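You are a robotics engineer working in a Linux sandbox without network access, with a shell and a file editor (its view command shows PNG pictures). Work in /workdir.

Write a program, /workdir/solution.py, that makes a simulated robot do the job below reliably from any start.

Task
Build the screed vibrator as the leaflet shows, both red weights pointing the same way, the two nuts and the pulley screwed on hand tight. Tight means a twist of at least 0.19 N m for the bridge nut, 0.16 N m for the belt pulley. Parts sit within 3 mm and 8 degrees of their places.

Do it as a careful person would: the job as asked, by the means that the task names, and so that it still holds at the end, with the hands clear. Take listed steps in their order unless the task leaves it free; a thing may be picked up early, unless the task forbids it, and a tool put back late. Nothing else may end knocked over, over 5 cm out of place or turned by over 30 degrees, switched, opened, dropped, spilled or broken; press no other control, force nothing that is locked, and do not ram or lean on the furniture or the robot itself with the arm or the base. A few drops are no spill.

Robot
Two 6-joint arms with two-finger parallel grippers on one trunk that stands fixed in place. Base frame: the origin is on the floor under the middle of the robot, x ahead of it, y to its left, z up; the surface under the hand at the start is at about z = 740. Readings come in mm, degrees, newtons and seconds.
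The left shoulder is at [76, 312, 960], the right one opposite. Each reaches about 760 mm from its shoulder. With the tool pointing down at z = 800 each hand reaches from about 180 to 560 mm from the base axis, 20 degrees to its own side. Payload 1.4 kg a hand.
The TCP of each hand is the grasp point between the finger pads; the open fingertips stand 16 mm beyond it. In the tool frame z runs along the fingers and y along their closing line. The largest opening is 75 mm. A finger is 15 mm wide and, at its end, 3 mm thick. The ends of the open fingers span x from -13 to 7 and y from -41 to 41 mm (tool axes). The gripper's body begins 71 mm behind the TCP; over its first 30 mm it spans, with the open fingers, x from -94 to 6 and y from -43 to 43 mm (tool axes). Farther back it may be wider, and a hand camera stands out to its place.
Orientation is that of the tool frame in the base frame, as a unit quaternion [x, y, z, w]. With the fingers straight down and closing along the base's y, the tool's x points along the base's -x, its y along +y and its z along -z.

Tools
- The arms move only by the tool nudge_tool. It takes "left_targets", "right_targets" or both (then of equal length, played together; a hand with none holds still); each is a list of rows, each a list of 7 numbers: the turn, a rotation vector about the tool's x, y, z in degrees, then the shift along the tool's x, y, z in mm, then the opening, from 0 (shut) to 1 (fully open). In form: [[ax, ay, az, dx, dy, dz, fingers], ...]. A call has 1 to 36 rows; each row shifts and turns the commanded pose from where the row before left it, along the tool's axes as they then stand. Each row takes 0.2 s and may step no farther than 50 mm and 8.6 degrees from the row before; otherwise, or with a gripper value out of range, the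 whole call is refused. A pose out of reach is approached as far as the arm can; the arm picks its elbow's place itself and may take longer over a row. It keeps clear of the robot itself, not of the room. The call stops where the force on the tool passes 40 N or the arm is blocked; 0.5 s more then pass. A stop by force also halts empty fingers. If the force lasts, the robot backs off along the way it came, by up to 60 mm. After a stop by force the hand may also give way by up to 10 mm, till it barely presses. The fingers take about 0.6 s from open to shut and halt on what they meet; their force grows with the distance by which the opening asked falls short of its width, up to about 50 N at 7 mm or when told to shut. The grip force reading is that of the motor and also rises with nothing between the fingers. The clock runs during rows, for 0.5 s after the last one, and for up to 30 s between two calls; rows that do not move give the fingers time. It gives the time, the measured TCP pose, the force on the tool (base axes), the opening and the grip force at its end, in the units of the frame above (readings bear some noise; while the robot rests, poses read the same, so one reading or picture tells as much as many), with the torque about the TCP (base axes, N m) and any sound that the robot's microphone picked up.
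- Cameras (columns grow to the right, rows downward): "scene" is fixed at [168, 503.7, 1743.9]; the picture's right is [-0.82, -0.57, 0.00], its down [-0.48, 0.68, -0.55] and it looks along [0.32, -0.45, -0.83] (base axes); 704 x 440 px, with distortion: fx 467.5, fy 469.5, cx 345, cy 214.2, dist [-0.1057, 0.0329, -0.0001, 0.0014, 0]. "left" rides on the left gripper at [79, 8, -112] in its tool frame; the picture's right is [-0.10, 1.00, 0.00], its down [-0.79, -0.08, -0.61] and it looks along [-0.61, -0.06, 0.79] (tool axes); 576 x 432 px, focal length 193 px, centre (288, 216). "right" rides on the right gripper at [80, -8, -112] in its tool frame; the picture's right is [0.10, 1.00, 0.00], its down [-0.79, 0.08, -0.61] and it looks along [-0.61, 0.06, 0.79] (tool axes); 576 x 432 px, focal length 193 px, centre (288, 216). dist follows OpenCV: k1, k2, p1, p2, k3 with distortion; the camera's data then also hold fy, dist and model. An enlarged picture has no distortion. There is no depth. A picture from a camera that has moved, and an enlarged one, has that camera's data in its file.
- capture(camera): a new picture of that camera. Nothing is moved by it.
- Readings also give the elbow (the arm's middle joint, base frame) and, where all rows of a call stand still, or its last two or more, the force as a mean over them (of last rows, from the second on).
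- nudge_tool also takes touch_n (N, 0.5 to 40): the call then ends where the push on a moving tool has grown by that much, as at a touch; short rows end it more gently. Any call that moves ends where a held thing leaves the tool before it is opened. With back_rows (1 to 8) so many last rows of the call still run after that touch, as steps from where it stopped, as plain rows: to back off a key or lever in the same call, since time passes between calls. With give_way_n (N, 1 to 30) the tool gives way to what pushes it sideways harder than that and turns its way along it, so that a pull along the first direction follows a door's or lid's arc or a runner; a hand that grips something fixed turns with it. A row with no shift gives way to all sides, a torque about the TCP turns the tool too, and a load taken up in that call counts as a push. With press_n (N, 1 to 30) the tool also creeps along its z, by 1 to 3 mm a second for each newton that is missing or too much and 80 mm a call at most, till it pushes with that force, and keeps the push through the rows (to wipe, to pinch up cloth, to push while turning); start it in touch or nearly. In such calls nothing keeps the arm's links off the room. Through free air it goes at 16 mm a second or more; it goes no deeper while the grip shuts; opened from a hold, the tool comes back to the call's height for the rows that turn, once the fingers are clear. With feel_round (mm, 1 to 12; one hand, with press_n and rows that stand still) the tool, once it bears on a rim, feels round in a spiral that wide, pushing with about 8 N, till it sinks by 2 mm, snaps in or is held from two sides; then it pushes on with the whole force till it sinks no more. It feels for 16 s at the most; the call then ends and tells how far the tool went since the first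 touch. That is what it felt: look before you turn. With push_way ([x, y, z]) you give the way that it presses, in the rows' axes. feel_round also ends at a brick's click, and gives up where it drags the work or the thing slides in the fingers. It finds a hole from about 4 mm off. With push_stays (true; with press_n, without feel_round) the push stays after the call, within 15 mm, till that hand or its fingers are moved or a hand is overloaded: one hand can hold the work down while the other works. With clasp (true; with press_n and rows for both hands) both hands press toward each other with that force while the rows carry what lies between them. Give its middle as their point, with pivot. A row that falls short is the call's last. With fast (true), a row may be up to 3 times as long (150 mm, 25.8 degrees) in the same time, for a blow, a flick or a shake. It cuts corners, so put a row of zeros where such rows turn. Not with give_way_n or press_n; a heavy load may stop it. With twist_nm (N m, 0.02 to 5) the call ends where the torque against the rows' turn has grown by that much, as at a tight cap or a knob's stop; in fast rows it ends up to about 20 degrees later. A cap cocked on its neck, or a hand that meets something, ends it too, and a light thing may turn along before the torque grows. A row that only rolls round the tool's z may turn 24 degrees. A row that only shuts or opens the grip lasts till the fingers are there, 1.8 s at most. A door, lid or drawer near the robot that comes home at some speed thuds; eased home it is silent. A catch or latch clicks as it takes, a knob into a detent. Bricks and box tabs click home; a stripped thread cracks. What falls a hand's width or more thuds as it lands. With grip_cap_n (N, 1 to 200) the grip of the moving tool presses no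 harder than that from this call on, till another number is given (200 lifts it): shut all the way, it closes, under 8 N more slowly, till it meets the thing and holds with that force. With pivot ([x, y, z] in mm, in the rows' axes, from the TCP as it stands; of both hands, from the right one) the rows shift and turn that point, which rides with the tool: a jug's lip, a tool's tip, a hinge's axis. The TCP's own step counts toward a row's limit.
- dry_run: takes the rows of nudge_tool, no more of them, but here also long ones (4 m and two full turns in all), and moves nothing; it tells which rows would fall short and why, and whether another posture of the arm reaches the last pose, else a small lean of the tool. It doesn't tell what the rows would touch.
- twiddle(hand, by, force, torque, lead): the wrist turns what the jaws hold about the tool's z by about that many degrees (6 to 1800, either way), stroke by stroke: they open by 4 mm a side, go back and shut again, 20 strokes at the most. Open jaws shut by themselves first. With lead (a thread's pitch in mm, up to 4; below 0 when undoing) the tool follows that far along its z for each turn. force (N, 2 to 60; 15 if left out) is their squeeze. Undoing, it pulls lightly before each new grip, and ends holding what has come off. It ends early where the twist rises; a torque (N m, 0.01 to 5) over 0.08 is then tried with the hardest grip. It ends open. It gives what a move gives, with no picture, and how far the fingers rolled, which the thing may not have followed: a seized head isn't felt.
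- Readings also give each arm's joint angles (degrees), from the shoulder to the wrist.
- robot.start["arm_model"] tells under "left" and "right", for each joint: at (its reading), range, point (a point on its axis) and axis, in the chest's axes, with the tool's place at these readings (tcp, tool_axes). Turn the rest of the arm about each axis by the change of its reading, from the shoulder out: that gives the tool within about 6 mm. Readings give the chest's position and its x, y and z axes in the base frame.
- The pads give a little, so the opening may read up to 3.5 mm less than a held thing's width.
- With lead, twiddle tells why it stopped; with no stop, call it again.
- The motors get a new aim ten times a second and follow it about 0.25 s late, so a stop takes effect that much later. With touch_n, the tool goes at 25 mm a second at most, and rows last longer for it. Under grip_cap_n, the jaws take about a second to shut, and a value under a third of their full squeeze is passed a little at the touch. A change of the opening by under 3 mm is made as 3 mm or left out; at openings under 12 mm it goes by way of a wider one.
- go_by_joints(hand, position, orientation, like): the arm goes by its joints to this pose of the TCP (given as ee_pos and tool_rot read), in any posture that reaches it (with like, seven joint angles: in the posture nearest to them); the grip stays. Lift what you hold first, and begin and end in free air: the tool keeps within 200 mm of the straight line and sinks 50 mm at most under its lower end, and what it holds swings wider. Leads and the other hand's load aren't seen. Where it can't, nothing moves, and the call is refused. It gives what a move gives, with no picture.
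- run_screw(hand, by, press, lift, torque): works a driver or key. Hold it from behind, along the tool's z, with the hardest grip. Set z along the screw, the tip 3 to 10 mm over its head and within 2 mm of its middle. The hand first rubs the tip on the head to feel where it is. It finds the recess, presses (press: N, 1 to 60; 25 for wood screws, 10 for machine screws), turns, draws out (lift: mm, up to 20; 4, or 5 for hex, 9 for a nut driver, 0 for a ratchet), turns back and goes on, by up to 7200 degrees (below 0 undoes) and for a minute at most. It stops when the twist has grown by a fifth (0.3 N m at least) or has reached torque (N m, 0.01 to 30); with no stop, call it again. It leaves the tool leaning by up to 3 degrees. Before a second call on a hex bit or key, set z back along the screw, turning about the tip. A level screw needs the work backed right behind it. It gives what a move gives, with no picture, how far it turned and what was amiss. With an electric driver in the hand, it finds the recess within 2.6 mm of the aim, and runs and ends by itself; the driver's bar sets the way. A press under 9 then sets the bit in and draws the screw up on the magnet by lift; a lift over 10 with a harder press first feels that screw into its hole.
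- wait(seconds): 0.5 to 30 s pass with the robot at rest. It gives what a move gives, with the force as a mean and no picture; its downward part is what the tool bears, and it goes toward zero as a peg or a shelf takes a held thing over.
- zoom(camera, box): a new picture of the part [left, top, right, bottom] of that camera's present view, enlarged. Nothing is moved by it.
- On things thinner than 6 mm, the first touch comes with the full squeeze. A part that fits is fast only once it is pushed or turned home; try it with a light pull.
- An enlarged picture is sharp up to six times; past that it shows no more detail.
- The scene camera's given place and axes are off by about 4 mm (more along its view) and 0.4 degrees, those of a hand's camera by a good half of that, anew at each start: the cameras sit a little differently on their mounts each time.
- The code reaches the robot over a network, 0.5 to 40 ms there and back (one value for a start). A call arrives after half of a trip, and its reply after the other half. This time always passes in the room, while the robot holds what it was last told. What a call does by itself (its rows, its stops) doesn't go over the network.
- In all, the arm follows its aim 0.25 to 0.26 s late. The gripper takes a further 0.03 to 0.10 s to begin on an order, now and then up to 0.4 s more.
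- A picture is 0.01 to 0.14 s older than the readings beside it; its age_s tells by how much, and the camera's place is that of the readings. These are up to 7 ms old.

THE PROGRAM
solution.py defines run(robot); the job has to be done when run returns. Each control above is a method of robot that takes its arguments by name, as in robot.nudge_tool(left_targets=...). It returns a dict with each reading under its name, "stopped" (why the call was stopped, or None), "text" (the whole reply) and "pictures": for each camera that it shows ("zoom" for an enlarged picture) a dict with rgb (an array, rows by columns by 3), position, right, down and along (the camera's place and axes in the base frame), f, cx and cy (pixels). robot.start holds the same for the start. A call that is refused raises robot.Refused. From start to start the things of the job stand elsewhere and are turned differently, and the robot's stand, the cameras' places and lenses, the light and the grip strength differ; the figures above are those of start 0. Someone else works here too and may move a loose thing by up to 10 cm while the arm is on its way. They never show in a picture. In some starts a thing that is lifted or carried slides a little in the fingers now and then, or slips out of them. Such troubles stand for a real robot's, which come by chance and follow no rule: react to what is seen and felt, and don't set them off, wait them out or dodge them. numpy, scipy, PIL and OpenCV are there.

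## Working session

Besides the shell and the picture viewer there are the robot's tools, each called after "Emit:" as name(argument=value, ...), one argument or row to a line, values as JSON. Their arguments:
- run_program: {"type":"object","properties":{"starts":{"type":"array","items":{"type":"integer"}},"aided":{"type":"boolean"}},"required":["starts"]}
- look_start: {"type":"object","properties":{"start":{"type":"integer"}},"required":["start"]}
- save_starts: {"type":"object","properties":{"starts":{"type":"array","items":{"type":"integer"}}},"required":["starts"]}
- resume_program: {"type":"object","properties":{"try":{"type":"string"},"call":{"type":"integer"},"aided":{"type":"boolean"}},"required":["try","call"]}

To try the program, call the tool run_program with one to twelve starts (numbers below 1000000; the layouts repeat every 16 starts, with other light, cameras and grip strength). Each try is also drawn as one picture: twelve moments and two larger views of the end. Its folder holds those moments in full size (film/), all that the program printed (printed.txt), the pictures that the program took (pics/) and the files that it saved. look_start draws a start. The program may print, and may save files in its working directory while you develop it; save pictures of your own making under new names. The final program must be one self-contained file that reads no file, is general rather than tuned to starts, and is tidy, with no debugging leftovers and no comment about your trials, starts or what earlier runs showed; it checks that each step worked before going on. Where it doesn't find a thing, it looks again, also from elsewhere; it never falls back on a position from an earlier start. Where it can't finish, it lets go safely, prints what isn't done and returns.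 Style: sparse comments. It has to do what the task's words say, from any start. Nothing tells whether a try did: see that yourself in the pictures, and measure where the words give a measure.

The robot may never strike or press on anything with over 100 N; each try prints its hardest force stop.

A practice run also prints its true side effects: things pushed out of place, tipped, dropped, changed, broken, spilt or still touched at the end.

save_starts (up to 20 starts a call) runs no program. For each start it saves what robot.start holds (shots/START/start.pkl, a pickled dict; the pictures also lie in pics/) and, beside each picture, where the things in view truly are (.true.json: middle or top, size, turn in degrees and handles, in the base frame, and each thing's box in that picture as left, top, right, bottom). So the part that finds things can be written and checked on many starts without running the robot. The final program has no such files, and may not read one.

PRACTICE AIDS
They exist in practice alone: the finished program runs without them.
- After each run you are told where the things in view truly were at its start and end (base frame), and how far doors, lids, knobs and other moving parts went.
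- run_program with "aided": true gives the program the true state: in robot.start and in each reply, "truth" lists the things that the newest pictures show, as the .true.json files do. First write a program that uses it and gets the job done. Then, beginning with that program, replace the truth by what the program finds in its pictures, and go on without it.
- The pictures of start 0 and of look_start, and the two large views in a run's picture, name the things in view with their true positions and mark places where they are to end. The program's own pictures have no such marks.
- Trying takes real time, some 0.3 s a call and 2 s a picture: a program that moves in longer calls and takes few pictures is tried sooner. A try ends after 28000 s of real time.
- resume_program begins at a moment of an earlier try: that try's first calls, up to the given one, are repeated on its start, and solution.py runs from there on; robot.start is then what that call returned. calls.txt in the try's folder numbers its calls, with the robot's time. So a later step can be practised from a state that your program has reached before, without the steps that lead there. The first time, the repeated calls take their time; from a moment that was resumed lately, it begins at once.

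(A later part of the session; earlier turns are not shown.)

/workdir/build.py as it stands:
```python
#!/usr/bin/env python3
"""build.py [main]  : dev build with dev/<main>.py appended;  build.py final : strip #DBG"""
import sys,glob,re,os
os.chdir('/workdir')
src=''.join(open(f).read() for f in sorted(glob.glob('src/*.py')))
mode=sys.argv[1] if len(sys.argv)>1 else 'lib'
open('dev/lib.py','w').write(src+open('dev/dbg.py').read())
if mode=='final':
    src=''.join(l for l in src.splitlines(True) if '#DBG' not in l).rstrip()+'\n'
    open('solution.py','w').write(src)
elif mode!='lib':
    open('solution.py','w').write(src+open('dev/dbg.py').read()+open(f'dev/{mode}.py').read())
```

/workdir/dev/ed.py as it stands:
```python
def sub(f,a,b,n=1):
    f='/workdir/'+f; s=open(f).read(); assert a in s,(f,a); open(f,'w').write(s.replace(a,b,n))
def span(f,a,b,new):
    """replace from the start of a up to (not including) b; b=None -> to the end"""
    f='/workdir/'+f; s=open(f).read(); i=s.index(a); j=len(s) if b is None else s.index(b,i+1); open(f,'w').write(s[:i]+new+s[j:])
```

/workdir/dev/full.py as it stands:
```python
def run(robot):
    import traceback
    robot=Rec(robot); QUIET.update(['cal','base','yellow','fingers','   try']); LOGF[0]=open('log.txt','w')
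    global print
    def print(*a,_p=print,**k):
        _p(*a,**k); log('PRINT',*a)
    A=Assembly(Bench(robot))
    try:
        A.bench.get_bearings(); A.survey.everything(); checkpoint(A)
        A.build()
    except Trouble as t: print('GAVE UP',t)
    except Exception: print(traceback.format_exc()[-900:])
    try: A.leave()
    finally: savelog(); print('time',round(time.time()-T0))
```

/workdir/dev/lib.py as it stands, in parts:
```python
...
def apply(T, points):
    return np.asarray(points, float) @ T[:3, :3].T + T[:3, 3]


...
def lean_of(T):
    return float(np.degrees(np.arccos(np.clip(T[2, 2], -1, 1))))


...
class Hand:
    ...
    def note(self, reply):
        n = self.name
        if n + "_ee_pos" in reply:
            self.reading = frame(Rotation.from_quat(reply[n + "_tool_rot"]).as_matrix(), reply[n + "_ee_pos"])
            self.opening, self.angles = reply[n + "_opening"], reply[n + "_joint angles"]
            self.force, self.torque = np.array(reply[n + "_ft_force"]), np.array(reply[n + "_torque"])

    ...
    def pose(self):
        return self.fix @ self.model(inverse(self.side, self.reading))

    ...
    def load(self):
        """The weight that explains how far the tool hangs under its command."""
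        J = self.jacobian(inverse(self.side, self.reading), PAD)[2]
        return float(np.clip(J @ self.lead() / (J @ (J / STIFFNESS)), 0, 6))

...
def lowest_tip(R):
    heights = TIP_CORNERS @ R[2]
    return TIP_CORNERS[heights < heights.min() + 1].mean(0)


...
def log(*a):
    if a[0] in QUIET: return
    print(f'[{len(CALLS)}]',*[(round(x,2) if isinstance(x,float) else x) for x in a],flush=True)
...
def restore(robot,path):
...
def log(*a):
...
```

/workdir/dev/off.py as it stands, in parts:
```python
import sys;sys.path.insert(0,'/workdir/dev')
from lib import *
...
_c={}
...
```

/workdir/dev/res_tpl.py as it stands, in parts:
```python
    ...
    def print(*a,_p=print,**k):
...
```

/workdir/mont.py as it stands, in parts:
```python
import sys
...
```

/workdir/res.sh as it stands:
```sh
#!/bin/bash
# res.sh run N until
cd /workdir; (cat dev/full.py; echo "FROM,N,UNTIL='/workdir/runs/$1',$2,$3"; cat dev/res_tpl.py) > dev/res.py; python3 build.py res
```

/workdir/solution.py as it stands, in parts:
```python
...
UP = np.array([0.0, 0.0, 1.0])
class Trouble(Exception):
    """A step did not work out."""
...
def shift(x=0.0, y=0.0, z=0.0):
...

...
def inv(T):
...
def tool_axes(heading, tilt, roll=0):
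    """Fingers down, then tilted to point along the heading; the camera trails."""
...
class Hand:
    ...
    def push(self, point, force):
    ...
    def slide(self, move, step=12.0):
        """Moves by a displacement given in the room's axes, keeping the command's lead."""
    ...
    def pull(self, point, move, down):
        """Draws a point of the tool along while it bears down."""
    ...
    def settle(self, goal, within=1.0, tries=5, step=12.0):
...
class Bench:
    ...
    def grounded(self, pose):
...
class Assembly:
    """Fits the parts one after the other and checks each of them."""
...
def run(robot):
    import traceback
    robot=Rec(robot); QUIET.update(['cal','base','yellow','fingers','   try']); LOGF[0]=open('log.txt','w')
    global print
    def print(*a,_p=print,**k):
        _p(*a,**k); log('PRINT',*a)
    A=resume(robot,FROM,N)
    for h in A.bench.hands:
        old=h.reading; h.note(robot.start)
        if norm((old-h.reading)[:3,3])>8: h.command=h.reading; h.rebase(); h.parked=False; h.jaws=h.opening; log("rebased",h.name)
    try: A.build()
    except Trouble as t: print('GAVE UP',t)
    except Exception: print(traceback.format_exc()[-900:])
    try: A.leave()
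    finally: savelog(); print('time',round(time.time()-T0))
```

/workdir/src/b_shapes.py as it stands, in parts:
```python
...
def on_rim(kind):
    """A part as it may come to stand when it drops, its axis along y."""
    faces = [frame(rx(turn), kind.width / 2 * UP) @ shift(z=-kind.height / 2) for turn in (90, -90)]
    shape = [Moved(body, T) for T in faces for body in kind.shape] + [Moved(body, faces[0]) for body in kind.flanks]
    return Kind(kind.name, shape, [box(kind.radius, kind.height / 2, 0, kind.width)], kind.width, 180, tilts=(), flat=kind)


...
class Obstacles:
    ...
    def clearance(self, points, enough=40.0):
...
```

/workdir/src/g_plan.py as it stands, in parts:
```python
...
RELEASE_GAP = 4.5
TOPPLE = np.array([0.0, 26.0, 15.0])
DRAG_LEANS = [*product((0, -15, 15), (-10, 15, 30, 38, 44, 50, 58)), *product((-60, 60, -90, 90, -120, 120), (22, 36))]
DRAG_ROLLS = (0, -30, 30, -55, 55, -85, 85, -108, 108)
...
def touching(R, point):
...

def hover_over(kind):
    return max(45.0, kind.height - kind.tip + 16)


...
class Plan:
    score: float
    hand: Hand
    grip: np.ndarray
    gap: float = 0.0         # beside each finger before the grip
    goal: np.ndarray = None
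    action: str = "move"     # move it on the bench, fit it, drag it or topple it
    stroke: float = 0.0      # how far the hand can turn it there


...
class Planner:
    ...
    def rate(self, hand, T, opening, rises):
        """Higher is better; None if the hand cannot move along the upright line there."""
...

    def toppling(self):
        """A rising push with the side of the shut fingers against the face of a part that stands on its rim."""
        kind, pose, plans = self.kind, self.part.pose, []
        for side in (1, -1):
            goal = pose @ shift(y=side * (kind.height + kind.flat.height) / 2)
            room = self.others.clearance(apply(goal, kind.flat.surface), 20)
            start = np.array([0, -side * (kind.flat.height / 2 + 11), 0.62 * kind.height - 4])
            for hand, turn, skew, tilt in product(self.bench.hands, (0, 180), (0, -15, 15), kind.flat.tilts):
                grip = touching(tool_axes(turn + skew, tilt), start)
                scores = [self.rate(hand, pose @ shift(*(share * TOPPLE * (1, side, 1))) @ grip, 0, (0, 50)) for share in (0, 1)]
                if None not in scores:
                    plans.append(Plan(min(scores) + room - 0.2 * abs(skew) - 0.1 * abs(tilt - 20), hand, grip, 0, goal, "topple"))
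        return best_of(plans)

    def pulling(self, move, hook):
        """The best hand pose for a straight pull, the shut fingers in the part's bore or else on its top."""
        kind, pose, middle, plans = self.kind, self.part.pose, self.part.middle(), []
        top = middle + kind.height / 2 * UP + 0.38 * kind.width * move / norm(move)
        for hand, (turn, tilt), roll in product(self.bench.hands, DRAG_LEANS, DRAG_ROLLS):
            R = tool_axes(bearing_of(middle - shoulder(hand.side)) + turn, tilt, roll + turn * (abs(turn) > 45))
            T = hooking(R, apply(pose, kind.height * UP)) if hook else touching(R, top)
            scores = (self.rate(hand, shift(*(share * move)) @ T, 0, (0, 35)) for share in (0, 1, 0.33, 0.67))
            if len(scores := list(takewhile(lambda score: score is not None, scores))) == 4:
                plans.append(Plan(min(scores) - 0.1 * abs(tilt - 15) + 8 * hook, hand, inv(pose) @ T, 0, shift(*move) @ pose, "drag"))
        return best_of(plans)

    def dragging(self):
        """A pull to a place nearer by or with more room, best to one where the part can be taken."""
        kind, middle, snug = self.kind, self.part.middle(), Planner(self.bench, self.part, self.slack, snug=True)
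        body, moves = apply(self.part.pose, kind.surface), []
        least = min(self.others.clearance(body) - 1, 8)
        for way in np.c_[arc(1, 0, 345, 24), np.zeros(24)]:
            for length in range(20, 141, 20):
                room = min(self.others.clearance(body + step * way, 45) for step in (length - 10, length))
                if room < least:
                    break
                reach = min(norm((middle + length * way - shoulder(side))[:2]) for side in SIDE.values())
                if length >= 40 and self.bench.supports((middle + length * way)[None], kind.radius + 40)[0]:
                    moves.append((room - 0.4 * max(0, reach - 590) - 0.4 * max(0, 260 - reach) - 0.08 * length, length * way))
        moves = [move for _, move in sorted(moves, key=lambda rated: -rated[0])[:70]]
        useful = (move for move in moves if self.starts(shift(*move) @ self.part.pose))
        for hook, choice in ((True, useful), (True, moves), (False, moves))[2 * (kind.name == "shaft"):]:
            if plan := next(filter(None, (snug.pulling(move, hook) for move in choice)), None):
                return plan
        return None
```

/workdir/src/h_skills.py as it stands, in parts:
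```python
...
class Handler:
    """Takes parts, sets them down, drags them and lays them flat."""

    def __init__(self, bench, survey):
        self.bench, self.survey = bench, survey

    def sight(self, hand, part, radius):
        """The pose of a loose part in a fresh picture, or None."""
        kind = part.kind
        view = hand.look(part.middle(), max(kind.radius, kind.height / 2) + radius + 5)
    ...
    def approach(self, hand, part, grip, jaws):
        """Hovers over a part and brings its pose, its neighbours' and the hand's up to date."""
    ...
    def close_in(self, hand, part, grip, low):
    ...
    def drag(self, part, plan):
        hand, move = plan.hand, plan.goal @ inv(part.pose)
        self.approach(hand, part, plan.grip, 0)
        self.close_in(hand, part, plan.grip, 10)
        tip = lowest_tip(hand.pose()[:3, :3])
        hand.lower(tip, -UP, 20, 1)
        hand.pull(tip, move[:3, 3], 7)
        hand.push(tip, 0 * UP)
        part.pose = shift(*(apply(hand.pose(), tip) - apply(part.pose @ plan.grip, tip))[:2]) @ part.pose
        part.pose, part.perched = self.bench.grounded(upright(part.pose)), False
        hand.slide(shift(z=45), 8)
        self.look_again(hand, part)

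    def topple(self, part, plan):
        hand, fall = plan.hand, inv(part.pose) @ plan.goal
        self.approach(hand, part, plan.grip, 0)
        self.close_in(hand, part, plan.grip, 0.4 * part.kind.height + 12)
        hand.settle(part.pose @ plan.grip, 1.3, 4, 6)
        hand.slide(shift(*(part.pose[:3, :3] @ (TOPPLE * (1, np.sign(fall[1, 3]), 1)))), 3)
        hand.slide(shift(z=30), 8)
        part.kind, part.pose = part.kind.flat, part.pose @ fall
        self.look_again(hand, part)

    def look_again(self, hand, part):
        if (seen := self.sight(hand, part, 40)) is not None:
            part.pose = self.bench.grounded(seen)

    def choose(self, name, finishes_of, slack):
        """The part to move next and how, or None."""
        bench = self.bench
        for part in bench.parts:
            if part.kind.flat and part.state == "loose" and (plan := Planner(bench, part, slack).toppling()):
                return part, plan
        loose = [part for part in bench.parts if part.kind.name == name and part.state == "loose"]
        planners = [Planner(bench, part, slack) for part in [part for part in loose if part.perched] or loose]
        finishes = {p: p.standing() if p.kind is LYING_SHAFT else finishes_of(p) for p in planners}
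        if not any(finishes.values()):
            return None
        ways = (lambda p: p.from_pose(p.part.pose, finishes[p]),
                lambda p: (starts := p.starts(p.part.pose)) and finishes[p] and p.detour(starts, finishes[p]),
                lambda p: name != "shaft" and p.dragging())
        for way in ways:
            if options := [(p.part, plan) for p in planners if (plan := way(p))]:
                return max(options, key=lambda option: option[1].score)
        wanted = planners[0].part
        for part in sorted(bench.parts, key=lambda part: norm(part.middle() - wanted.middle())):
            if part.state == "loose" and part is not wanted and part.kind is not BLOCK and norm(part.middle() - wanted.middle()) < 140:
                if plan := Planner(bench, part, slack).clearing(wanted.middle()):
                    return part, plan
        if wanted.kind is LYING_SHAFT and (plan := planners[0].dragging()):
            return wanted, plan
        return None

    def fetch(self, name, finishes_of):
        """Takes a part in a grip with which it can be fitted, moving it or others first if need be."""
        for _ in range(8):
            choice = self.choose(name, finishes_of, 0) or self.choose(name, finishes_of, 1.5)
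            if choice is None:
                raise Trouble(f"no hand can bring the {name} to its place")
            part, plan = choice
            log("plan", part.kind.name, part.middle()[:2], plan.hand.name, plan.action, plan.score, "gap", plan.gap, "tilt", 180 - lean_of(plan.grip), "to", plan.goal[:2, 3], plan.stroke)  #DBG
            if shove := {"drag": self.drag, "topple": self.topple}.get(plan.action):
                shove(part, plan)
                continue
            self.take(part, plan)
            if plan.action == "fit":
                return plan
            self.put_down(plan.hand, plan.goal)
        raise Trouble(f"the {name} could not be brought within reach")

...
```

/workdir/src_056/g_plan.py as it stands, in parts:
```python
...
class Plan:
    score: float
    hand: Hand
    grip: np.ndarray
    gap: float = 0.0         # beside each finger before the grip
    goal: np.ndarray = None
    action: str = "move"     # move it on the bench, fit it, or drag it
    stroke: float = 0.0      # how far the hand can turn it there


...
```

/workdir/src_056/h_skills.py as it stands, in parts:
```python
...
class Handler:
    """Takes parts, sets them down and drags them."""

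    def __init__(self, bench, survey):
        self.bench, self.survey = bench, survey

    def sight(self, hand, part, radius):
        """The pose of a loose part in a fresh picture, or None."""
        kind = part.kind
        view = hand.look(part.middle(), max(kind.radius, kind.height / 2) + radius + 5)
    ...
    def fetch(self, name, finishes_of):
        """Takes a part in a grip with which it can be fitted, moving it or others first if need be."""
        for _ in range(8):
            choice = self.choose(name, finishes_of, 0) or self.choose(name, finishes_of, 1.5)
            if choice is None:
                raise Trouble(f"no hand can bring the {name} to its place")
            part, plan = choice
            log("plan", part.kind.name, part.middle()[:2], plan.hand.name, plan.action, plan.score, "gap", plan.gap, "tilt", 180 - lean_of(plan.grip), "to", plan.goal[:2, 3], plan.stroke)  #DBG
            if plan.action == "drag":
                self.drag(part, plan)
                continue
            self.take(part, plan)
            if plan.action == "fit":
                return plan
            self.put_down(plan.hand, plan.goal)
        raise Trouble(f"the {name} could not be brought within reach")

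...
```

```bash
cd /workdir && grep -v swinging runs/057_start104/log.txt | head -60 | cut -c1-170; ls runs/057_start104/k | head -30 | tr '\n' ' '
```

```text
[1 802s] rebased right
[1 803s] plan nut [394.    47.69] right fit 19.46 gap 7.0 tilt 22.0 to [522.48 -84.37] 120
[1 803s] route 0 None 3.85 load 0
[4 805s] orient 0.76 0.39 [-2.06  2.68  0.75] [ 0.48 -0.17  0.51]
[5 806s] sight nut 13 0.16 1.0 [11.76  2.71 -4.2 ]
[6 807s] sight nut 40 0.24 1.0 [ 11.42  28.62 -13.14]
[6 807s] PRINT first nut: the nut is not where it was
[11 810s] route 0 None 6.0 load 0
[15 815s] blob [404.61  55.72 749.74] 14.51 nut 0.79
[15 815s] plan nut [402.    52.29] left topple 33.62 gap 0 tilt 22.0 to [420.06  48.28] 0.0
[15 815s] route 0 None 6.0 load 0
[16 820s] route 0 None 1.79 load 0
[19 825s] orient 0.83 0.63 [-0.89 -0.95 -0.48] [-0.18  0.1   0.03]
[20 825s] sight nut 13 0.77 1.0 [ 2.41 -0.27  0.44]
[30 832s] sight nut 6 0.81 1.0 [ 0.57  0.5  -0.16]
[40 840s] sight nut 40 0.23 1.0 [-12.4  -18.55 -13.48]
[40 841s] plan nut [422.48  48.09] right fit 18.33 gap 7.0 tilt 29.0 to [522.48 -84.37] 120
[40 841s] route 0 None 6.0 load 0
[41 845s] route 130 None 1.0 load 0
[44 850s] orient 0.77 0.55 [-0.86  0.83  1.06] [-0.13 -0.08 -0.47]
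[45 850s] sight nut 13 0.08 1.0 [ 9.29  8.65 -5.65]
[46 851s] sight nut 40 0.23 1.0 [36.49 18.45  5.72]
[46 851s] PRINT first nut: the nut is not where it was
[52 856s] route 0 None 2.82 load 0
[57 861s] blob [416.47  52.57 749.74] 14.25 nut 0.67
[57 862s] plan nut [413.72  49.  ] left topple 33.58 gap 0 tilt 22.0 to [431.7   44.66] 0.0
[57 862s] route 0 None 6.0 load 0
[58 867s] route 0 None 2.29 load 0
[61 871s] orient 0.82 0.65 [-0.58 -0.85 -0.39] [-0.2   0.06  0.03]
[62 872s] sight nut 13 0.75 1.0 [0.84 0.93 0.49]
[67 876s] sight nut 6 0.78 1.0 [-0.62 -0.42 -0.65]
[83 889s] sight nut 40 0.22 1.0 [ -8.17 -17.94 -13.12]
[83 889s] plan nut [432.53  45.52] right fit 14.59 gap 7.0 tilt 36.0 to [522.48 -84.37] 120
[83 889s] route 0 None 6.0 load 0
[84 893s] route 175 None 1.0 load 0
[88 899s] orient 0.79 0.51 [-1.45  0.61  1.36] [-0.12  0.    0.07]
[89 900s] sight nut 13 0.14 1.0 [ 7.36 -5.35  4.98]
[90 900s] sight nut 40 0.18 1.0 [34.34 18.07  0.02]
[90 900s] PRINT first nut: the nut is not where it was
[96 905s] route 0 None 6.0 load 0
[100 910s] blob [429.83  49.16 749.74] 14.68 nut 0.72
[100 911s] plan nut [426.87  46.04] left topple 33.18 gap 0 tilt 22.0 to [408.91  50.49] 0.0
[100 911s] route 0 None 6.0 load 0
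[101 915s] route 0 None 1.0 load 0
[105 921s] orient 0.78 0.56 [-0.08 -0.3  -0.13] [-0.19 -0.06 -0.  ]
[106 921s] sight nut 13 0.82 1.0 [0.79 0.61 0.17]
[117 929s] sight nut 6 0.9 1.0 [ 0.05  0.17 -0.26]
[128 939s] sight nut 40 0.92 1.0 [-4.03 -0.36  1.32]
[128 939s] plan nut [405.68  50.73] right fit 15.07 gap 7.0 tilt 22.0 to [522.48 -84.37] 120
[128 939s] route 0 None 6.0 load 0
[129 943s] route 130 None 2.93 load 0
[132 948s] orient 0.85 0.25 [-0.43  0.28  0.42] [-0.11  0.25  0.05]
[133 948s] sight nut 13 0.85 1.0 [-1.19  0.07  1.14]
[145 956s] sight nut 6 0.7 1.0 [-0.58  0.69 -0.24]
[151 960s] grip error [-0.2  -0.33 -0.29] [-0.01  0.02 -0.32]
[159 969s] held nut 0.85 0.82 [ 0.47  0.82 -4.74] [-0.18  0.09 -0.04] 22.8
[159 969s] route 175 None 0.87 load 1.02
[162 975s] orient 0.77 0.62 [ 0.45 -0.12  0.1 ] [0.34 0.05 0.12]
[163 976s] held nut 0.91 0.82 [-0.23 -0.49 -0.33] [-0.62  0.33 -0.02] 22.8
[166 980s] orient 0.81 0.6 [-0.35 -0.21  0.37] [ 0.07 -0.06 -0.03]
0004_orient.jpg 0005_sight.jpg 0006_sight.jpg 0015_around.jpg 0015_blob.jpg 0019_orient.jpg 0020_sight.jpg 0030_sight.jpg 0040_sight.jpg 0044_orient.jpg 0045_sight.jpg 0046_sight.jpg 0057_around.jpg 0057_blob.jpg 0061_orient.jpg 0062_sight.jpg 0067_sight.jpg 0083_sight.jpg 0088_orient.jpg 0089_sight.jpg 0090_sight.jpg 0100_around.jpg 0100_blob.jpg 0105_orient.jpg 0106_sight.jpg 0117_sight.jpg 0128_sight.jpg 0132_orient.jpg 0133_sight.jpg 0145_sight.jpg 
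```

```bash
cd /workdir && cat > dev/t42.py <<'E'
from off import *
d='../runs/'+sys.argv[1]; b=restore(None,'../runs/056_start104/c7.pkl'); C=pickle.load(open(f'{d}/log.pkl','rb'))
for a,z in eval(sys.argv[2]):
  for i in range(a,z):
    n,k,r=C[i]
    if n=='zoom': continue
    if n=='nudge_tool': h=b.hands[0] if 'left_targets' in k else b.hands[1]
    elif 'h' not in dir(): continue
    h.note(r); h.fix=np.eye(4)
    print(i+1,n[:4],h.name[0],apply(h.pose(),lowest_tip(h.pose()[:3,:3])),'tilt',round(180-lean_of(h.pose())),h.opening,h.force)
  print()
E
cd dev; python3 t42.py 057_start104 "[(26,40),(64,83),(114,128)]"; cd ..; K=runs/057_start104/k; python3 mont.py v/m.png 3 0.55 $K/0030_sight.jpg $K/0067_sight.jpg $K/0117_sight.jpg $K/0040_sight.jpg $K/0083_sight.jpg $K/0128_sight.jpg
```

```text
28 nudg l [385.75  55.48 770.47] tilt 22 0.0 [ 2.3 -2.  -2. ]
29 wait l [385.64  55.38 770.27] tilt 22 0.0 [ 0.   0.4 -1.8]
31 nudg l [386.38  54.86 771.79] tilt 22 0.0 [ 0.8 -1.  -0.8]
32 wait l [386.38  54.86 771.89] tilt 22 0.0 [ 1.9 -0.6 -0.6]
33 nudg l [388.8   53.02 756.56] tilt 23 0.0 [ 0.  -0.2  1.6]
34 wait l [389.01  53.22 756.56] tilt 23 0.0 [-1.1  0.3  1.3]
35 nudg l [387.18  54.76 750.45] tilt 22 0.0 [0.2 0.4 1.1]
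36 wait l [387.19  54.44 750.37] tilt 22 0.0 [ 0.1 -0.3  1. ]
37 nudg l [411.28  49.39 764.39] tilt 22 0.0 [-2.5  0.3 -0.2]
38 nudg l [409.67  51.3  787.74] tilt 22 0.0 [-1.  -0.6 -0.8]
39 wait l [409.67  51.3  787.84] tilt 22 0.0 [ 0.  -0.6 -0.9]

65 nudg l [397.1   52.62 772.85] tilt 22 0.0 [ 0.7 -0.5  1.3]
66 wait l [397.1   52.62 772.85] tilt 22 0.0 [0.8 1.  0.9]
68 nudg l [395.08  52.55 770.83] tilt 22 0.0 [0.2 0.9 0. ]
69 wait l [394.98  52.55 770.83] tilt 22 0.0 [-0.4  0.5  1.3]
70 nudg l [395.49  52.55 769.92] tilt 22 0.0 [-0.2  1.   0.7]
71 wait l [395.49  52.55 769.92] tilt 22 0.0 [-0.6  0.   0.7]
72 nudg l [395.58  52.97 769.9 ] tilt 22 0.0 [-1.5  0.2  0. ]
73 wait l [395.68  52.87 769.9 ] tilt 22 0.0 [-1.   0.6 -0.1]
74 nudg l [396.05  52.29 770.89] tilt 22 0.0 [-4.3  2.4 -0.3]
75 wait l [396.35  52.49 770.99] tilt 22 0.0 [-1.   0.3  0.5]
76 nudg l [398.41  51.42 754.91] tilt 22 0.0 [0.1 0.  1.2]
77 wait l [398.41  51.42 754.91] tilt 22 0.0 [-0.1 -0.3  1.2]
78 nudg l [395.88  53.16 749.29] tilt 22 0.0 [-0.2  0.5  0. ]
79 wait l [395.88  53.16 749.29] tilt 22 0.0 [-0.5  0.2  0.9]
80 nudg l [418.97  48.41 762.21] tilt 22 0.0 [-2.1  0.8  0.9]
81 nudg l [417.7   49.25 785.43] tilt 22 0.0 [-0.3 -0.4 -1.1]
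82 wait l [417.7   49.25 785.43] tilt 22 0.0 [-0.4 -0.1 -2.2]

115 wait l [443.17  42.89 769.44] tilt 22 0.0 [ 1.9 -0.7 -1.4]
116 wait l [443.07  42.89 769.54] tilt 22 0.0 [ 1.5 -0.8 -1. ]
118 nudg l [445.39  43.44 771.29] tilt 22 0.0 [ 9.2 -5.4 -2.6]
119 wait l [445.07  42.64 770.59] tilt 22 0.0 [ 2.8 -2.4 -0.3]
120 wait l [444.97  42.64 770.59] tilt 22 0.0 [ 2.8 -1.4  0.2]
121 nudg l [446.84  41.52 756.47] tilt 22 0.0 [0.7 0.5 0.7]
122 wait l [446.74  41.52 756.37] tilt 22 0.0 [-0.6  0.1  0.8]
123 nudg l [444.28  42.32 750.38] tilt 22 0.0 [-1.6  0.3  0.8]
124 wait l [444.28  42.32 750.38] tilt 22 0.0 [-1.1  0.7  0.1]
125 nudg l [417.79  50.49 759.14] tilt 22 0.0 [ 2.1 -1.9 -1.2]
126 nudg l [416.78  50.29 787.58] tilt 22 0.0 [-1.8  1.4 -1.5]
127 wait l [416.88  50.39 787.78] tilt 22 0.0 [ 0.7 -1.3 -1.7]
```

View /workdir/v/m.png

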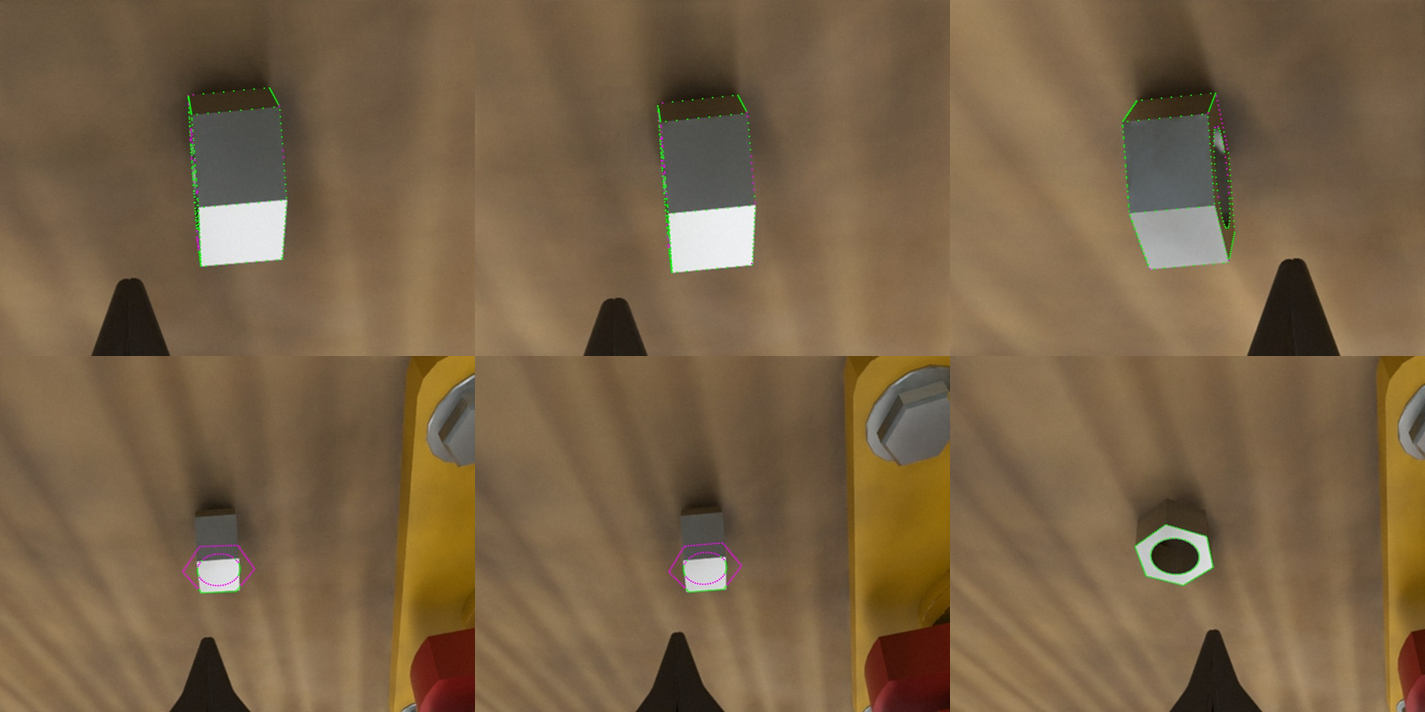

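```bash
cd /workdir && cat > /tmp/e.py <<'E'
import sys; sys.path.insert(0,'/workdir/dev')
from ed import *
span('src/h_skills.py','''    def topple(self, part, plan):''','''    def choose(''','''    def topple(self, part, plan):
        hand, fall = plan.hand, inv(part.pose) @ plan.goal
        self.approach(hand, part, plan.grip, 0)
        self.close_in(hand, part, plan.grip, 0.26 * part.kind.height + 10)
        for share in np.linspace(0, 1, 5):
            hand.settle(part.pose @ toppling_path(share, np.sign(fall[1, 3])) @ plan.grip, 1.5, 3, 3)
        hand.slide(shift(z=30), 8)
        part.kind, part.pose = part.kind.flat, part.pose @ fall
        if (seen := self.sight(hand, part, 40)) is None:
            part.state = "lost"
            raise Trouble(f"the {part.kind.name} is not seen lying flat")
        part.pose = self.bench.grounded(seen)

''')
sub('src/h_skills.py','''        self.look_again(hand, part)
''','''        if (seen := self.sight(hand, part, 40)) is not None:
            part.pose = self.bench.grounded(seen)
''')
sub('src/g_plan.py','''TOPPLE = np.array([0.0, 26.0, 15.0])
''','')
sub('src/g_plan.py','''def hover_over(kind):''','''def toppling_path(share, side):
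    return shift(0, 32 * side * share, 6 * share)


def hover_over(kind):''')
sub('src/g_plan.py','0.62 * kind.height - 4]','0.74 * kind.height]')
sub('src/g_plan.py','shift(*(share * TOPPLE * (1, side, 1)))','toppling_path(share, side)')
sub('src/g_plan.py','"""A rising push with the side of the shut fingers against the face of a part that stands on its rim."""','"""A push with the side of the shut fingers, high against the face of a part that stands on its rim."""')
E
python3 /tmp/e.py && ./res.sh 056_start104 7 8 && cat >> solution.py <<'E'
_top=Handler.topple
def _t(s,part,plan):
    _top(s,part,plan); print('toppled'); raise RuntimeError('over')
Handler.topple=_t
E
```

```text
(no output)
```

Emit:
resume_program(
  try="056_start104",
  call=756,
)

```text
start 104: the program ran to its end; ended at 1122 s after 107 calls; force stops 0; side effects: none; picture: runs/058_start104/film.png
truly, at the start (base frame, mm): sealed bearing middle [526.0, 279.0, 746.0], turned -175.0 degrees; vibrator shaft middle [459.0, 431.0, 791.0], turned 7.0 degrees; eccentric weight middle [325.0, -32.0, 749.0], turned 148.0 degrees; brass spacer middle [521.0, 143.0, 746.0], turned 95.0 degrees; eccentric weight middle [425.0, -67.0, 749.0], turned 112.0 degrees; sealed bearing middle [619.0, 83.0, 746.0], turned 47.0 degrees; bearing bridge middle [597.0, -154.0, 747.0], turned -27.0 degrees; bridge nut middle [393.0, 56.0, 746.0], turned 110.0 degrees; bridge nut middle [405.0, 349.0, 746.0], turned -148.0 degrees; belt pulley middle [414.0, -350.0, 750.0], turned -84.0 degrees; shaft block middle [600.0, 200.0, 755.0], turned -90.0 degrees
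truly, at the end (base frame, mm): vibrator shaft middle [520.0, -1.0, 810.0], turned -26.0 degrees; eccentric weight middle [503.0, -2.0, 786.0], turned -86.0 degrees; eccentric weight middle [503.0, -2.0, 817.0], turned -86.0 degrees; bearing bridge middle [520.0, 0.0, 838.0], turned 90.0 degrees; bridge nut middle [439.0, 53.0, 746.0], turned 49.0 degrees; bridge nut middle [405.0, 349.0, 746.0], turned -148.0 degrees; belt pulley middle [414.0, -350.0, 750.0], turned -84.0 degrees
first nut: the nut is not where it was
first nut: the nut is not seen lying flat
toppled
Traceback (most recent call last):
  File "solution.py", line 2478, in run
    try: A.build()
         ~~~~~~~^^
  File "solution.py", line 2334, in build
    step(stage)
    ~~~~^^^^^^^
  File "solution.py", line 2267, in screw_nut
    plan, lead, stops = self.start_thread(stage), None, 0
                        ~~~~~~~~~~~~~~~~~^^^^^^^
  File "solution.py", line 2262, in start_thread
    plan = self.put_on(stage)
  File "solution.py", line 2085, in put_on
    plan = self.handler.fetch(stage.kind.name, lambda planner: self.finishes(stage, planner))
  File "solution.py", line 1813, in fetch
    shove(part, plan)
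    ~~~~~^^^^^^^^^^^^
  File "solution.py", line 2485, in _t
    _top(s,part,plan); print('toppled'); raise RuntimeError('over')
                                         ^^^^^^^^^^^^^^^^^^^^^^^^^^
RuntimeError: over

time 92
```

```bash
cd /workdir && grep -v swinging runs/058_start104/log.txt | head -30 | cut -c1-170; cd dev;  python3 t42.py 058_start104 "[(26,56),(76,104)]" | grep -v wait
```

```text
[1 1s] rebased right
[1 1s] plan nut [394.    47.69] right fit 19.46 gap 7.0 tilt 22.0 to [522.48 -84.37] 120
[1 1s] route 0 None 3.85 load 0
[4 3s] orient 0.79 0.38 [-2.    2.93  0.74] [ 0.48 -0.19  0.5 ]
[5 4s] sight nut 13 0.1 1.0 [ 4.99  0.86 -0.35]
[6 5s] sight nut 40 0.26 1.0 [ 11.06  28.27 -12.7 ]
[6 5s] PRINT first nut: the nut is not where it was
[12 9s] route 0 None 6.0 load 0
[16 13s] blob [404.62  55.67 749.74] 15.09 nut 0.77
[16 14s] plan nut [402.2   52.49] left topple 33.62 gap 0 tilt 22.0 to [420.26  48.51] 0.0
[16 14s] route 0 None 6.0 load 0
[17 18s] route 0 None 5.23 load 0
[20 23s] orient 0.84 0.64 [-0.66 -0.58 -0.55] [-0.17  0.02  0.08]
[21 23s] sight nut 13 0.78 1.0 [ 2.22 -0.4   0.73]
[33 31s] sight nut 6 0.8 1.0 [ 0.12 -0.31 -0.51]
[65 54s] sight nut 40 0.23 1.0 [ -7.43 -19.65 -13.66]
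[65 54s] PRINT first nut: the nut is not seen lying flat
[70 57s] route 0 None 6.0 load 0
[74 62s] blob [421.08  45.86 749.74] 14.49 nut 0.67
[74 62s] plan nut [417.79  48.33] left topple 31.38 gap 0 tilt 8.0 to [435.84  44.27] 0.0
[74 62s] route 0 None 2.02 load 0
[77 66s] orient 0.81 0.76 [-1.26 -0.43 -0.26] [0.31 0.04 0.  ]
[78 66s] sight nut 13 0.66 1.0 [2.25 0.57 0.98]
[87 71s] sight nut 6 0.68 1.0 [ 0.3  -0.12 -0.4 ]
[106 88s] sight nut 40 1.0 0.9 [7.   0.25 0.06]
[106 88s] PRINT toppled
[106 88s] PRINT Traceback (most recent call last):
  File "solution.py", line 2478, in run
    try: A.build()
         ~~~~~~~^^
28 nudg l [385.31  55.06 772.81] tilt 22 0.0 [ 4.8 -2.2 -1.2]
31 nudg l [385.62  55.36 772.41] tilt 22 0.0 [-1.   0.5 -0.9]
34 nudg l [388.57  55.21 774.55] tilt 22 0.0 [ 5.7 -3.8 -0.4]
37 nudg l [386.03  55.44 771.53] tilt 22 0.0 [ 1.5 -0.4  0. ]
39 nudg l [386.12  55.69 770.58] tilt 22 0.0 [ 0.8 -1.1 -1.1]
41 nudg l [385.5   55.81 772.87] tilt 22 0.0 [ 0.6  0.7 -1.6]
43 nudg l [387.    53.65 774.61] tilt 22 0.0 [-4.4  4.5 -1. ]
45 nudg l [388.96  52.96 763.26] tilt 22 0.0 [ 4.1 -1.8  0.4]
48 nudg l [386.94  55.01 756.22] tilt 22 0.0 [-0.1 -0.1  0.9]
50 nudg l [391.88  52.83 757.05] tilt 22 0.0 [-2.   0.6  0.1]
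52 nudg l [393.82  52.61 758.26] tilt 22 0.0 [-0.4  1.2  0.6]
54 nudg l [402.66  51.97 760.54] tilt 22 0.0 [-1.5  1.1  1.3]

79 nudg l [402.58  51.15 802.84] tilt 8 0.0 [-2.4  2.2 -0.9]
81 nudg l [401.56  51.06 777.31] tilt 8 0.0 [0.5 0.5 1. ]
83 nudg l [400.37  53.73 771.92] tilt 9 0.0 [-2.4  2.5  0.7]
85 nudg l [401.18  53.35 771.17] tilt 9 0.0 [ 0.2 -1.6 -0.6]
88 nudg l [402.16  52.37 773.61] tilt 9 0.0 [-0.4  0.9 -1.8]
90 nudg l [403.76  49.66 765.31] tilt 8 0.0 [0.3 0.4 0.5]
92 nudg l [402.25  51.55 757.63] tilt 8 0.0 [-0.2  0.7 -0.2]
94 nudg l [408.22  49.48 758.47] tilt 8 0.0 [-1.8  1.3  0.3]
96 nudg l [409.54  50.49 758.51] tilt 8 0.0 [-2.7  0.   0.1]
98 nudg l [417.04  48.67 762.21] tilt 8 0.0 [-2.9  2.3  0.4]
100 nudg l [426.19  46.51 762.59] tilt 8 0.0 [-5.2  4.9  1.1]
102 nudg l [433.07  44.57 763.85] tilt 8 0.0 [-2.5  1.9  1. ]
104 nudg l [431.63  46.64 788.15] tilt 9 0.0 [-0.4 -1.  -1.8]
```

```bash
cd /workdir && cp -r src /tmp/src_sidepush && cat > /tmp/e.py <<'E'
import sys; sys.path.insert(0,'/workdir/dev')
from ed import *
span('src/h_skills.py','''    def topple(self, part, plan):''','''    def choose(''','')
sub('src/h_skills.py','''            if shove := {"drag": self.drag, "topple": self.topple}.get(plan.action):
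                shove(part, plan)
''','''            if plan.action == "drag":
                self.drag(part, plan)
''')
sub('src/h_skills.py','''        hand.pull(tip, move[:3, 3], 7)
        hand.push(tip, 0 * UP)
''','''        hand.pull(tip, move[:3, 3], 3 if part.kind.flat else 7)
        hand.push(tip, 0 * UP)
        part.kind = part.kind.flat or part.kind
''')
sub('src/h_skills.py','"""Takes parts, sets them down, drags them and lays them flat."""','"""Takes parts, sets them down and drags them."""')
span('src/g_plan.py','def toppling_path','def hover_over','')
span('src/g_plan.py','    def toppling(self):','    def pulling(','')
sub('src/g_plan.py','''    def dragging(self):''','''    def toppling(self):
        """A short pull at the top of a part that stands on its rim, which lays it flat on the side with more room."""
        body = apply(self.part.pose, self.kind.surface)
        moves = [side * self.kind.height * self.part.pose[:3, 1] for side in (1, -1)]
        moves.sort(key=lambda move: -self.others.clearance(body + move))
        return self.pulling(moves[0], False) or self.pulling(moves[1], False)

    def dragging(self):''')
sub('src/g_plan.py','''# move it on the bench, fit it, drag it or topple it''','''# move it on the bench, fit it, or drag it''')
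sub('src/b_shapes.py','kind.width, 180, tilts=(), flat=kind)','kind.width, 180,\n                width=kind.height, tilts=(), flat=kind)')
E
python3 /tmp/e.py && ./res.sh 056_start104 7 8 && cat >> solution.py <<'E'
_top=Handler.drag
def _t(s,part,plan):
    _top(s,part,plan); print('dragged',part.pose[:3,3]); raise KeyboardInterrupt
Handler.drag=_t
_b=Assembly.build
def _bb(s):
    with suppress(KeyboardInterrupt): _b(s)
Assembly.build=_bb
E
```

```text
(no output)
```

Emit:
resume_program(
  try="056_start104",
  call=756,
)

```text
start 104: the program ran to its end; ended at 1048 s after 44 calls; force stops 0; side effects: none; picture: runs/059_start104/film.png
truly, at the start (base frame, mm): sealed bearing middle [526.0, 279.0, 746.0], turned -175.0 degrees; vibrator shaft middle [459.0, 431.0, 791.0], turned 7.0 degrees; eccentric weight middle [325.0, -32.0, 749.0], turned 148.0 degrees; brass spacer middle [521.0, 143.0, 746.0], turned 95.0 degrees; eccentric weight middle [425.0, -67.0, 749.0], turned 112.0 degrees; sealed bearing middle [619.0, 83.0, 746.0], turned 47.0 degrees; bearing bridge middle [597.0, -154.0, 747.0], turned -27.0 degrees; bridge nut middle [393.0, 56.0, 746.0], turned 110.0 degrees; bridge nut middle [405.0, 349.0, 746.0], turned -148.0 degrees; belt pulley middle [414.0, -350.0, 750.0], turned -84.0 degrees; shaft block middle [600.0, 200.0, 755.0], turned -90.0 degrees
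truly, at the end (base frame, mm): vibrator shaft middle [520.0, -1.0, 810.0], turned -26.0 degrees; eccentric weight middle [503.0, -2.0, 786.0], turned -86.0 degrees; eccentric weight middle [503.0, -2.0, 817.0], turned -86.0 degrees; bearing bridge middle [520.0, 0.0, 838.0], turned 90.0 degrees; bridge nut middle [398.0, 61.0, 752.0], turned 79.0 degrees; bridge nut middle [405.0, 349.0, 746.0], turned -148.0 degrees; belt pulley middle [414.0, -350.0, 750.0], turned -84.0 degrees
first nut: the nut is not where it was
dragged [359.41  71.46 739.74]
time 48
```

```bash
cd /workdir && grep -v swinging runs/059_start104/log.txt | head -30 | cut -c1-170; cd dev;  python3 t42.py 059_start104 "[(20,44)]" | grep -v wait
```

```text
[1 1s] rebased right
[1 1s] plan nut [394.    47.69] right fit 19.46 gap 7.0 tilt 22.0 to [522.48 -84.37] 120
[1 1s] route 0 None 3.85 load 0
[4 4s] orient 0.78 0.37 [-1.82  2.54  0.74] [ 0.48 -0.21  0.51]
[5 4s] sight nut 13 0.09 1.0 [ 7.82  0.41 -0.83]
[6 5s] sight nut 40 0.24 1.0 [ 11.57  28.26 -12.95]
[6 5s] PRINT first nut: the nut is not where it was
[12 10s] route 0 None 6.0 load 0
[16 15s] blob [405.07  55.76 749.74] 15.24 nut 0.76
[16 16s] plan nut [402.3   52.37] left drag 15.55 gap 0 tilt 15.0 to [378.86  57.53] 0.0
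[16 16s] route 0 None 6.0 load 0
[17 22s] route 0 None 6.0 load 0
[20 26s] orient 0.88 0.31 [-0.17  0.24 -0.94] [0.06 0.14 0.09]
[21 27s] sight nut 13 0.69 1.0 [ 1.18 -0.57 -0.34]
[30 33s] sight nut 6 0.65 0.93 [-0.09  0.01 -0.2 ]
[43 44s] sight nut 40 0.16 0.81 [ 35.44 -12.83   0.3 ]
[43 44s] PRINT dragged [359.41  71.46 739.74]
[43 44s] route 0 None 6.0 load 0
[44 48s] PRINT time 48
22 nudg l [399.39  52.3  807.72] tilt 15 0.0 [-1.1  0.1  0.2]
24 nudg l [400.41  51.87 775.99] tilt 16 0.0 [ 2.3 -1.   1. ]
26 nudg l [397.82  53.85 772.37] tilt 15 0.0 [-1.5  1.1 -1. ]
28 nudg l [398.25  53.65 772.08] tilt 15 0.0 [-0.9 -0.4  1.1]
31 nudg l [398.99  53.04 771.84] tilt 15 0.0 [1.  0.  0.2]
33 nudg l [398.56  52.06 771.83] tilt 15 0.0 [-0.9  0.3 -0.7]
35 nudg l [398.58  52.87 772.03] tilt 15 0.0 [ 0.6 -1.2 -0.8]
37 nudg l [399.33  52.13 771.55] tilt 15 0.0 [0.1 0.  1.4]
38 nudg l [394.21  55.53 766.82] tilt 14 0.0 [-0.8  0.5  0.3]
39 nudg l [355.77  70.74 756.03] tilt 10 0.0 [ 1.5 -0.2 -0.9]
40 nudg l [355.68  71.96 755.73] tilt 10 0.0 [-0.8 -0.2 -0.3]
41 nudg l [354.41  72.94 797.87] tilt 10 0.0 [ 0.6 -1.  -0.7]
44 nudg l [ 136.58  557.86 1042.64] tilt 17 0.0 [ 0.1 -0.9 -0.9]
```

```bash
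cd /workdir && cp /tmp/src_sidepush/*.py src/ && cat > /tmp/e.py <<'E'
import sys; sys.path.insert(0,'/workdir/dev')
from ed import *
span('src/g_plan.py','def toppling_path','def hover_over','''def toppling_path(kind, side):
    """Shifts of the fingers, in the part's axes; it may slide some way before it tips."""
    return [shift(0, side * way, min(way / 100, 0.17) * kind.height) for way in range(0, 46, 9)]


''')
span('src/g_plan.py','''            goal = pose @ shift(y=side * (kind.height + kind.flat.height) / 2)''','''                if None not in scores:''','''            goal = pose @ shift(y=side * (kind.height + kind.flat.height + 20) / 2)
            room = self.others.clearance(apply(goal, kind.flat.surface), 20)
            start = np.array([0, -side * (kind.flat.height / 2 + 11), 0.74 * kind.height])
            for hand, turn, skew, tilt in product(self.bench.hands, (0, 180), (0, -15, 15), kind.flat.tilts):
                grip = touching(tool_axes(turn + skew, tilt), start)
                scores = [self.rate(hand, pose @ move @ grip, 0, (0, 45)) for move in toppling_path(kind, side)]
''')
sub('src/h_skills.py','''        for share in np.linspace(0, 1, 5):
            hand.settle(part.pose @ toppling_path(share, np.sign(fall[1, 3])) @ plan.grip, 1.5, 3, 3)
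''','''        for move in toppling_path(part.kind, np.sign(fall[1, 3])):
            hand.settle(part.pose @ move @ plan.grip, 1.5, 3, 3)
''')
E
python3 /tmp/e.py && ./res.sh 056_start104 7 8 && cat >> solution.py <<'E'
_top=Handler.topple
def _t(s,part,plan):
    _top(s,part,plan); print('toppled',part.pose[:3,3]); raise KeyboardInterrupt
Handler.topple=_t
_b=Assembly.build
def _bb(s):
    with suppress(KeyboardInterrupt): _b(s)
Assembly.build=_bb
E
```

```text
(no output)
```

Emit:
resume_program(
  try="056_start104",
  call=756,
)

```text
start 104: the program ran to its end; ended at 1145 s after 118 calls; force stops 0; side effects: none; picture: runs/060_start104/film.png
truly, at the start (base frame, mm): sealed bearing middle [526.0, 279.0, 746.0], turned -175.0 degrees; vibrator shaft middle [459.0, 431.0, 791.0], turned 7.0 degrees; eccentric weight middle [325.0, -32.0, 749.0], turned 148.0 degrees; brass spacer middle [521.0, 143.0, 746.0], turned 95.0 degrees; eccentric weight middle [425.0, -67.0, 749.0], turned 112.0 degrees; sealed bearing middle [619.0, 83.0, 746.0], turned 47.0 degrees; bearing bridge middle [597.0, -154.0, 747.0], turned -27.0 degrees; bridge nut middle [393.0, 56.0, 746.0], turned 110.0 degrees; bridge nut middle [405.0, 349.0, 746.0], turned -148.0 degrees; belt pulley middle [414.0, -350.0, 750.0], turned -84.0 degrees; shaft block middle [600.0, 200.0, 755.0], turned -90.0 degrees
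truly, at the end (base frame, mm): vibrator shaft middle [520.0, -1.0, 810.0], turned -26.0 degrees; eccentric weight middle [503.0, -2.0, 786.0], turned -86.0 degrees; eccentric weight middle [503.0, -2.0, 817.0], turned -86.0 degrees; bearing bridge middle [520.0, 0.0, 838.0], turned 90.0 degrees; bridge nut middle [336.0, 74.0, 746.0], turned 105.0 degrees; bridge nut middle [405.0, 349.0, 746.0], turned -148.0 degrees; belt pulley middle [414.0, -350.0, 750.0], turned -84.0 degrees
first nut: the nut is not where it was
first nut: the nut is not seen lying flat
toppled [338.59  66.65 739.74]
time 125
```

Emit:
resume_program(
  try="056_start104",
  call=756,
)

```text
start 104: the program ran to its end; ended at 1065 s after 58 calls; force stops 0; side effects: none; picture: runs/061_start104/film.png
truly, at the start (base frame, mm): sealed bearing middle [526.0, 279.0, 746.0], turned -175.0 degrees; vibrator shaft middle [459.0, 431.0, 791.0], turned 7.0 degrees; eccentric weight middle [325.0, -32.0, 749.0], turned 148.0 degrees; brass spacer middle [521.0, 143.0, 746.0], turned 95.0 degrees; eccentric weight middle [425.0, -67.0, 749.0], turned 112.0 degrees; sealed bearing middle [619.0, 83.0, 746.0], turned 47.0 degrees; bearing bridge middle [597.0, -154.0, 747.0], turned -27.0 degrees; bridge nut middle [393.0, 56.0, 746.0], turned 110.0 degrees; bridge nut middle [405.0, 349.0, 746.0], turned -148.0 degrees; belt pulley middle [414.0, -350.0, 750.0], turned -84.0 degrees; shaft block middle [600.0, 200.0, 755.0], turned -90.0 degrees
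truly, at the end (base frame, mm): vibrator shaft middle [520.0, -1.0, 810.0], turned -26.0 degrees; eccentric weight middle [503.0, -2.0, 786.0], turned -86.0 degrees; eccentric weight middle [503.0, -2.0, 817.0], turned -86.0 degrees; bearing bridge middle [520.0, 0.0, 838.0], turned 90.0 degrees; bridge nut middle [362.0, 66.0, 746.0], turned 112.0 degrees; bridge nut middle [405.0, 349.0, 746.0], turned -148.0 degrees; belt pulley middle [414.0, -350.0, 750.0], turned -84.0 degrees
first nut: the nut is not where it was
toppled [367.01  57.46 739.74]
time 63
```

Emit:
resume_program(
  try="056_start104",
  call=756,
)

```text
start 104: the program ran to its end; ended at 1073 s after 65 calls; force stops 0; side effects: none; picture: runs/062_start104/film.png
truly, at the start (base frame, mm): sealed bearing middle [526.0, 279.0, 746.0], turned -175.0 degrees; vibrator shaft middle [459.0, 431.0, 791.0], turned 7.0 degrees; eccentric weight middle [325.0, -32.0, 749.0], turned 148.0 degrees; brass spacer middle [521.0, 143.0, 746.0], turned 95.0 degrees; eccentric weight middle [425.0, -67.0, 749.0], turned 112.0 degrees; sealed bearing middle [619.0, 83.0, 746.0], turned 47.0 degrees; bearing bridge middle [597.0, -154.0, 747.0], turned -27.0 degrees; bridge nut middle [393.0, 56.0, 746.0], turned 110.0 degrees; bridge nut middle [405.0, 349.0, 746.0], turned -148.0 degrees; belt pulley middle [414.0, -350.0, 750.0], turned -84.0 degrees; shaft block middle [600.0, 200.0, 755.0], turned -90.0 degrees
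truly, at the end (base frame, mm): vibrator shaft middle [520.0, -1.0, 810.0], turned -26.0 degrees; eccentric weight middle [503.0, -2.0, 786.0], turned -86.0 degrees; eccentric weight middle [503.0, -2.0, 817.0], turned -86.0 degrees; bearing bridge middle [520.0, 0.0, 838.0], turned 90.0 degrees; bridge nut middle [362.0, 65.0, 746.0], turned 112.0 degrees; bridge nut middle [405.0, 349.0, 746.0], turned -148.0 degrees; belt pulley middle [414.0, -350.0, 750.0], turned -84.0 degrees
first nut: the nut is not where it was
toppled [368.55  57.72 739.74]
time 67
```

```bash
cd /workdir && ./res.sh 056_start107 2 5 && sed -i 's/^    A=resume(robot,FROM,N)$/    A=resume(robot,FROM,N); A.done=A.stages[:1]/' solution.py && grep -n "A=resume" solution.py
```

```text
2475:    A=resume(robot,FROM,N); A.done=A.stages[:1]
```

Emit:
resume_program(
  try="056_start107",
  call=225,
)

```text
start 107: the program ran to its end; ended at 674 s after 286 calls; force stops 0; side effects: none; picture: runs/063_start107/film.png
truly, at the start (base frame, mm): sealed bearing middle [304.0, 154.0, 746.0], turned 48.0 degrees; vibrator shaft middle [410.0, 239.0, 791.0], turned -103.0 degrees; eccentric weight middle [405.0, 113.0, 749.0], turned -15.0 degrees; brass spacer middle [484.0, 532.0, 746.0], turned -33.0 degrees; eccentric weight middle [539.0, -109.0, 749.0], turned 53.0 degrees; sealed bearing middle [481.0, 403.0, 746.0], turned -146.0 degrees; bearing bridge middle [583.0, -354.0, 747.0], turned 150.0 degrees; bridge nut middle [563.0, 492.0, 746.0], turned 125.0 degrees; bridge nut middle [749.0, 374.0, 746.0], turned -22.0 degrees; belt pulley middle [372.0, -232.0, 750.0], turned -130.0 degrees
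truly, at the end (base frame, mm): sealed bearing middle [304.0, 154.0, 746.0], turned 48.0 degrees; vibrator shaft middle [520.0, 150.0, 810.0], turned -85.0 degrees; eccentric weight middle [504.0, 148.0, 786.0], turned -85.0 degrees; brass spacer middle [521.0, 150.0, 802.0], turned -50.0 degrees; eccentric weight middle [503.0, 148.0, 817.0], turned -85.0 degrees; sealed bearing middle [520.0, 150.0, 765.0], turned -177.0 degrees; bearing bridge middle [583.0, -354.0, 747.0], turned 150.0 degrees; bridge nut middle [563.0, 492.0, 746.0], turned 125.0 degrees; bridge nut middle [749.0, 374.0, 746.0], turned -22.0 degrees; belt pulley middle [372.0, -232.0, 750.0], turned -130.0 degrees
c2 23; c3 84; c4 151; upper weight: the weight slipped out
c5 285; GAVE UP test over
time 591
```

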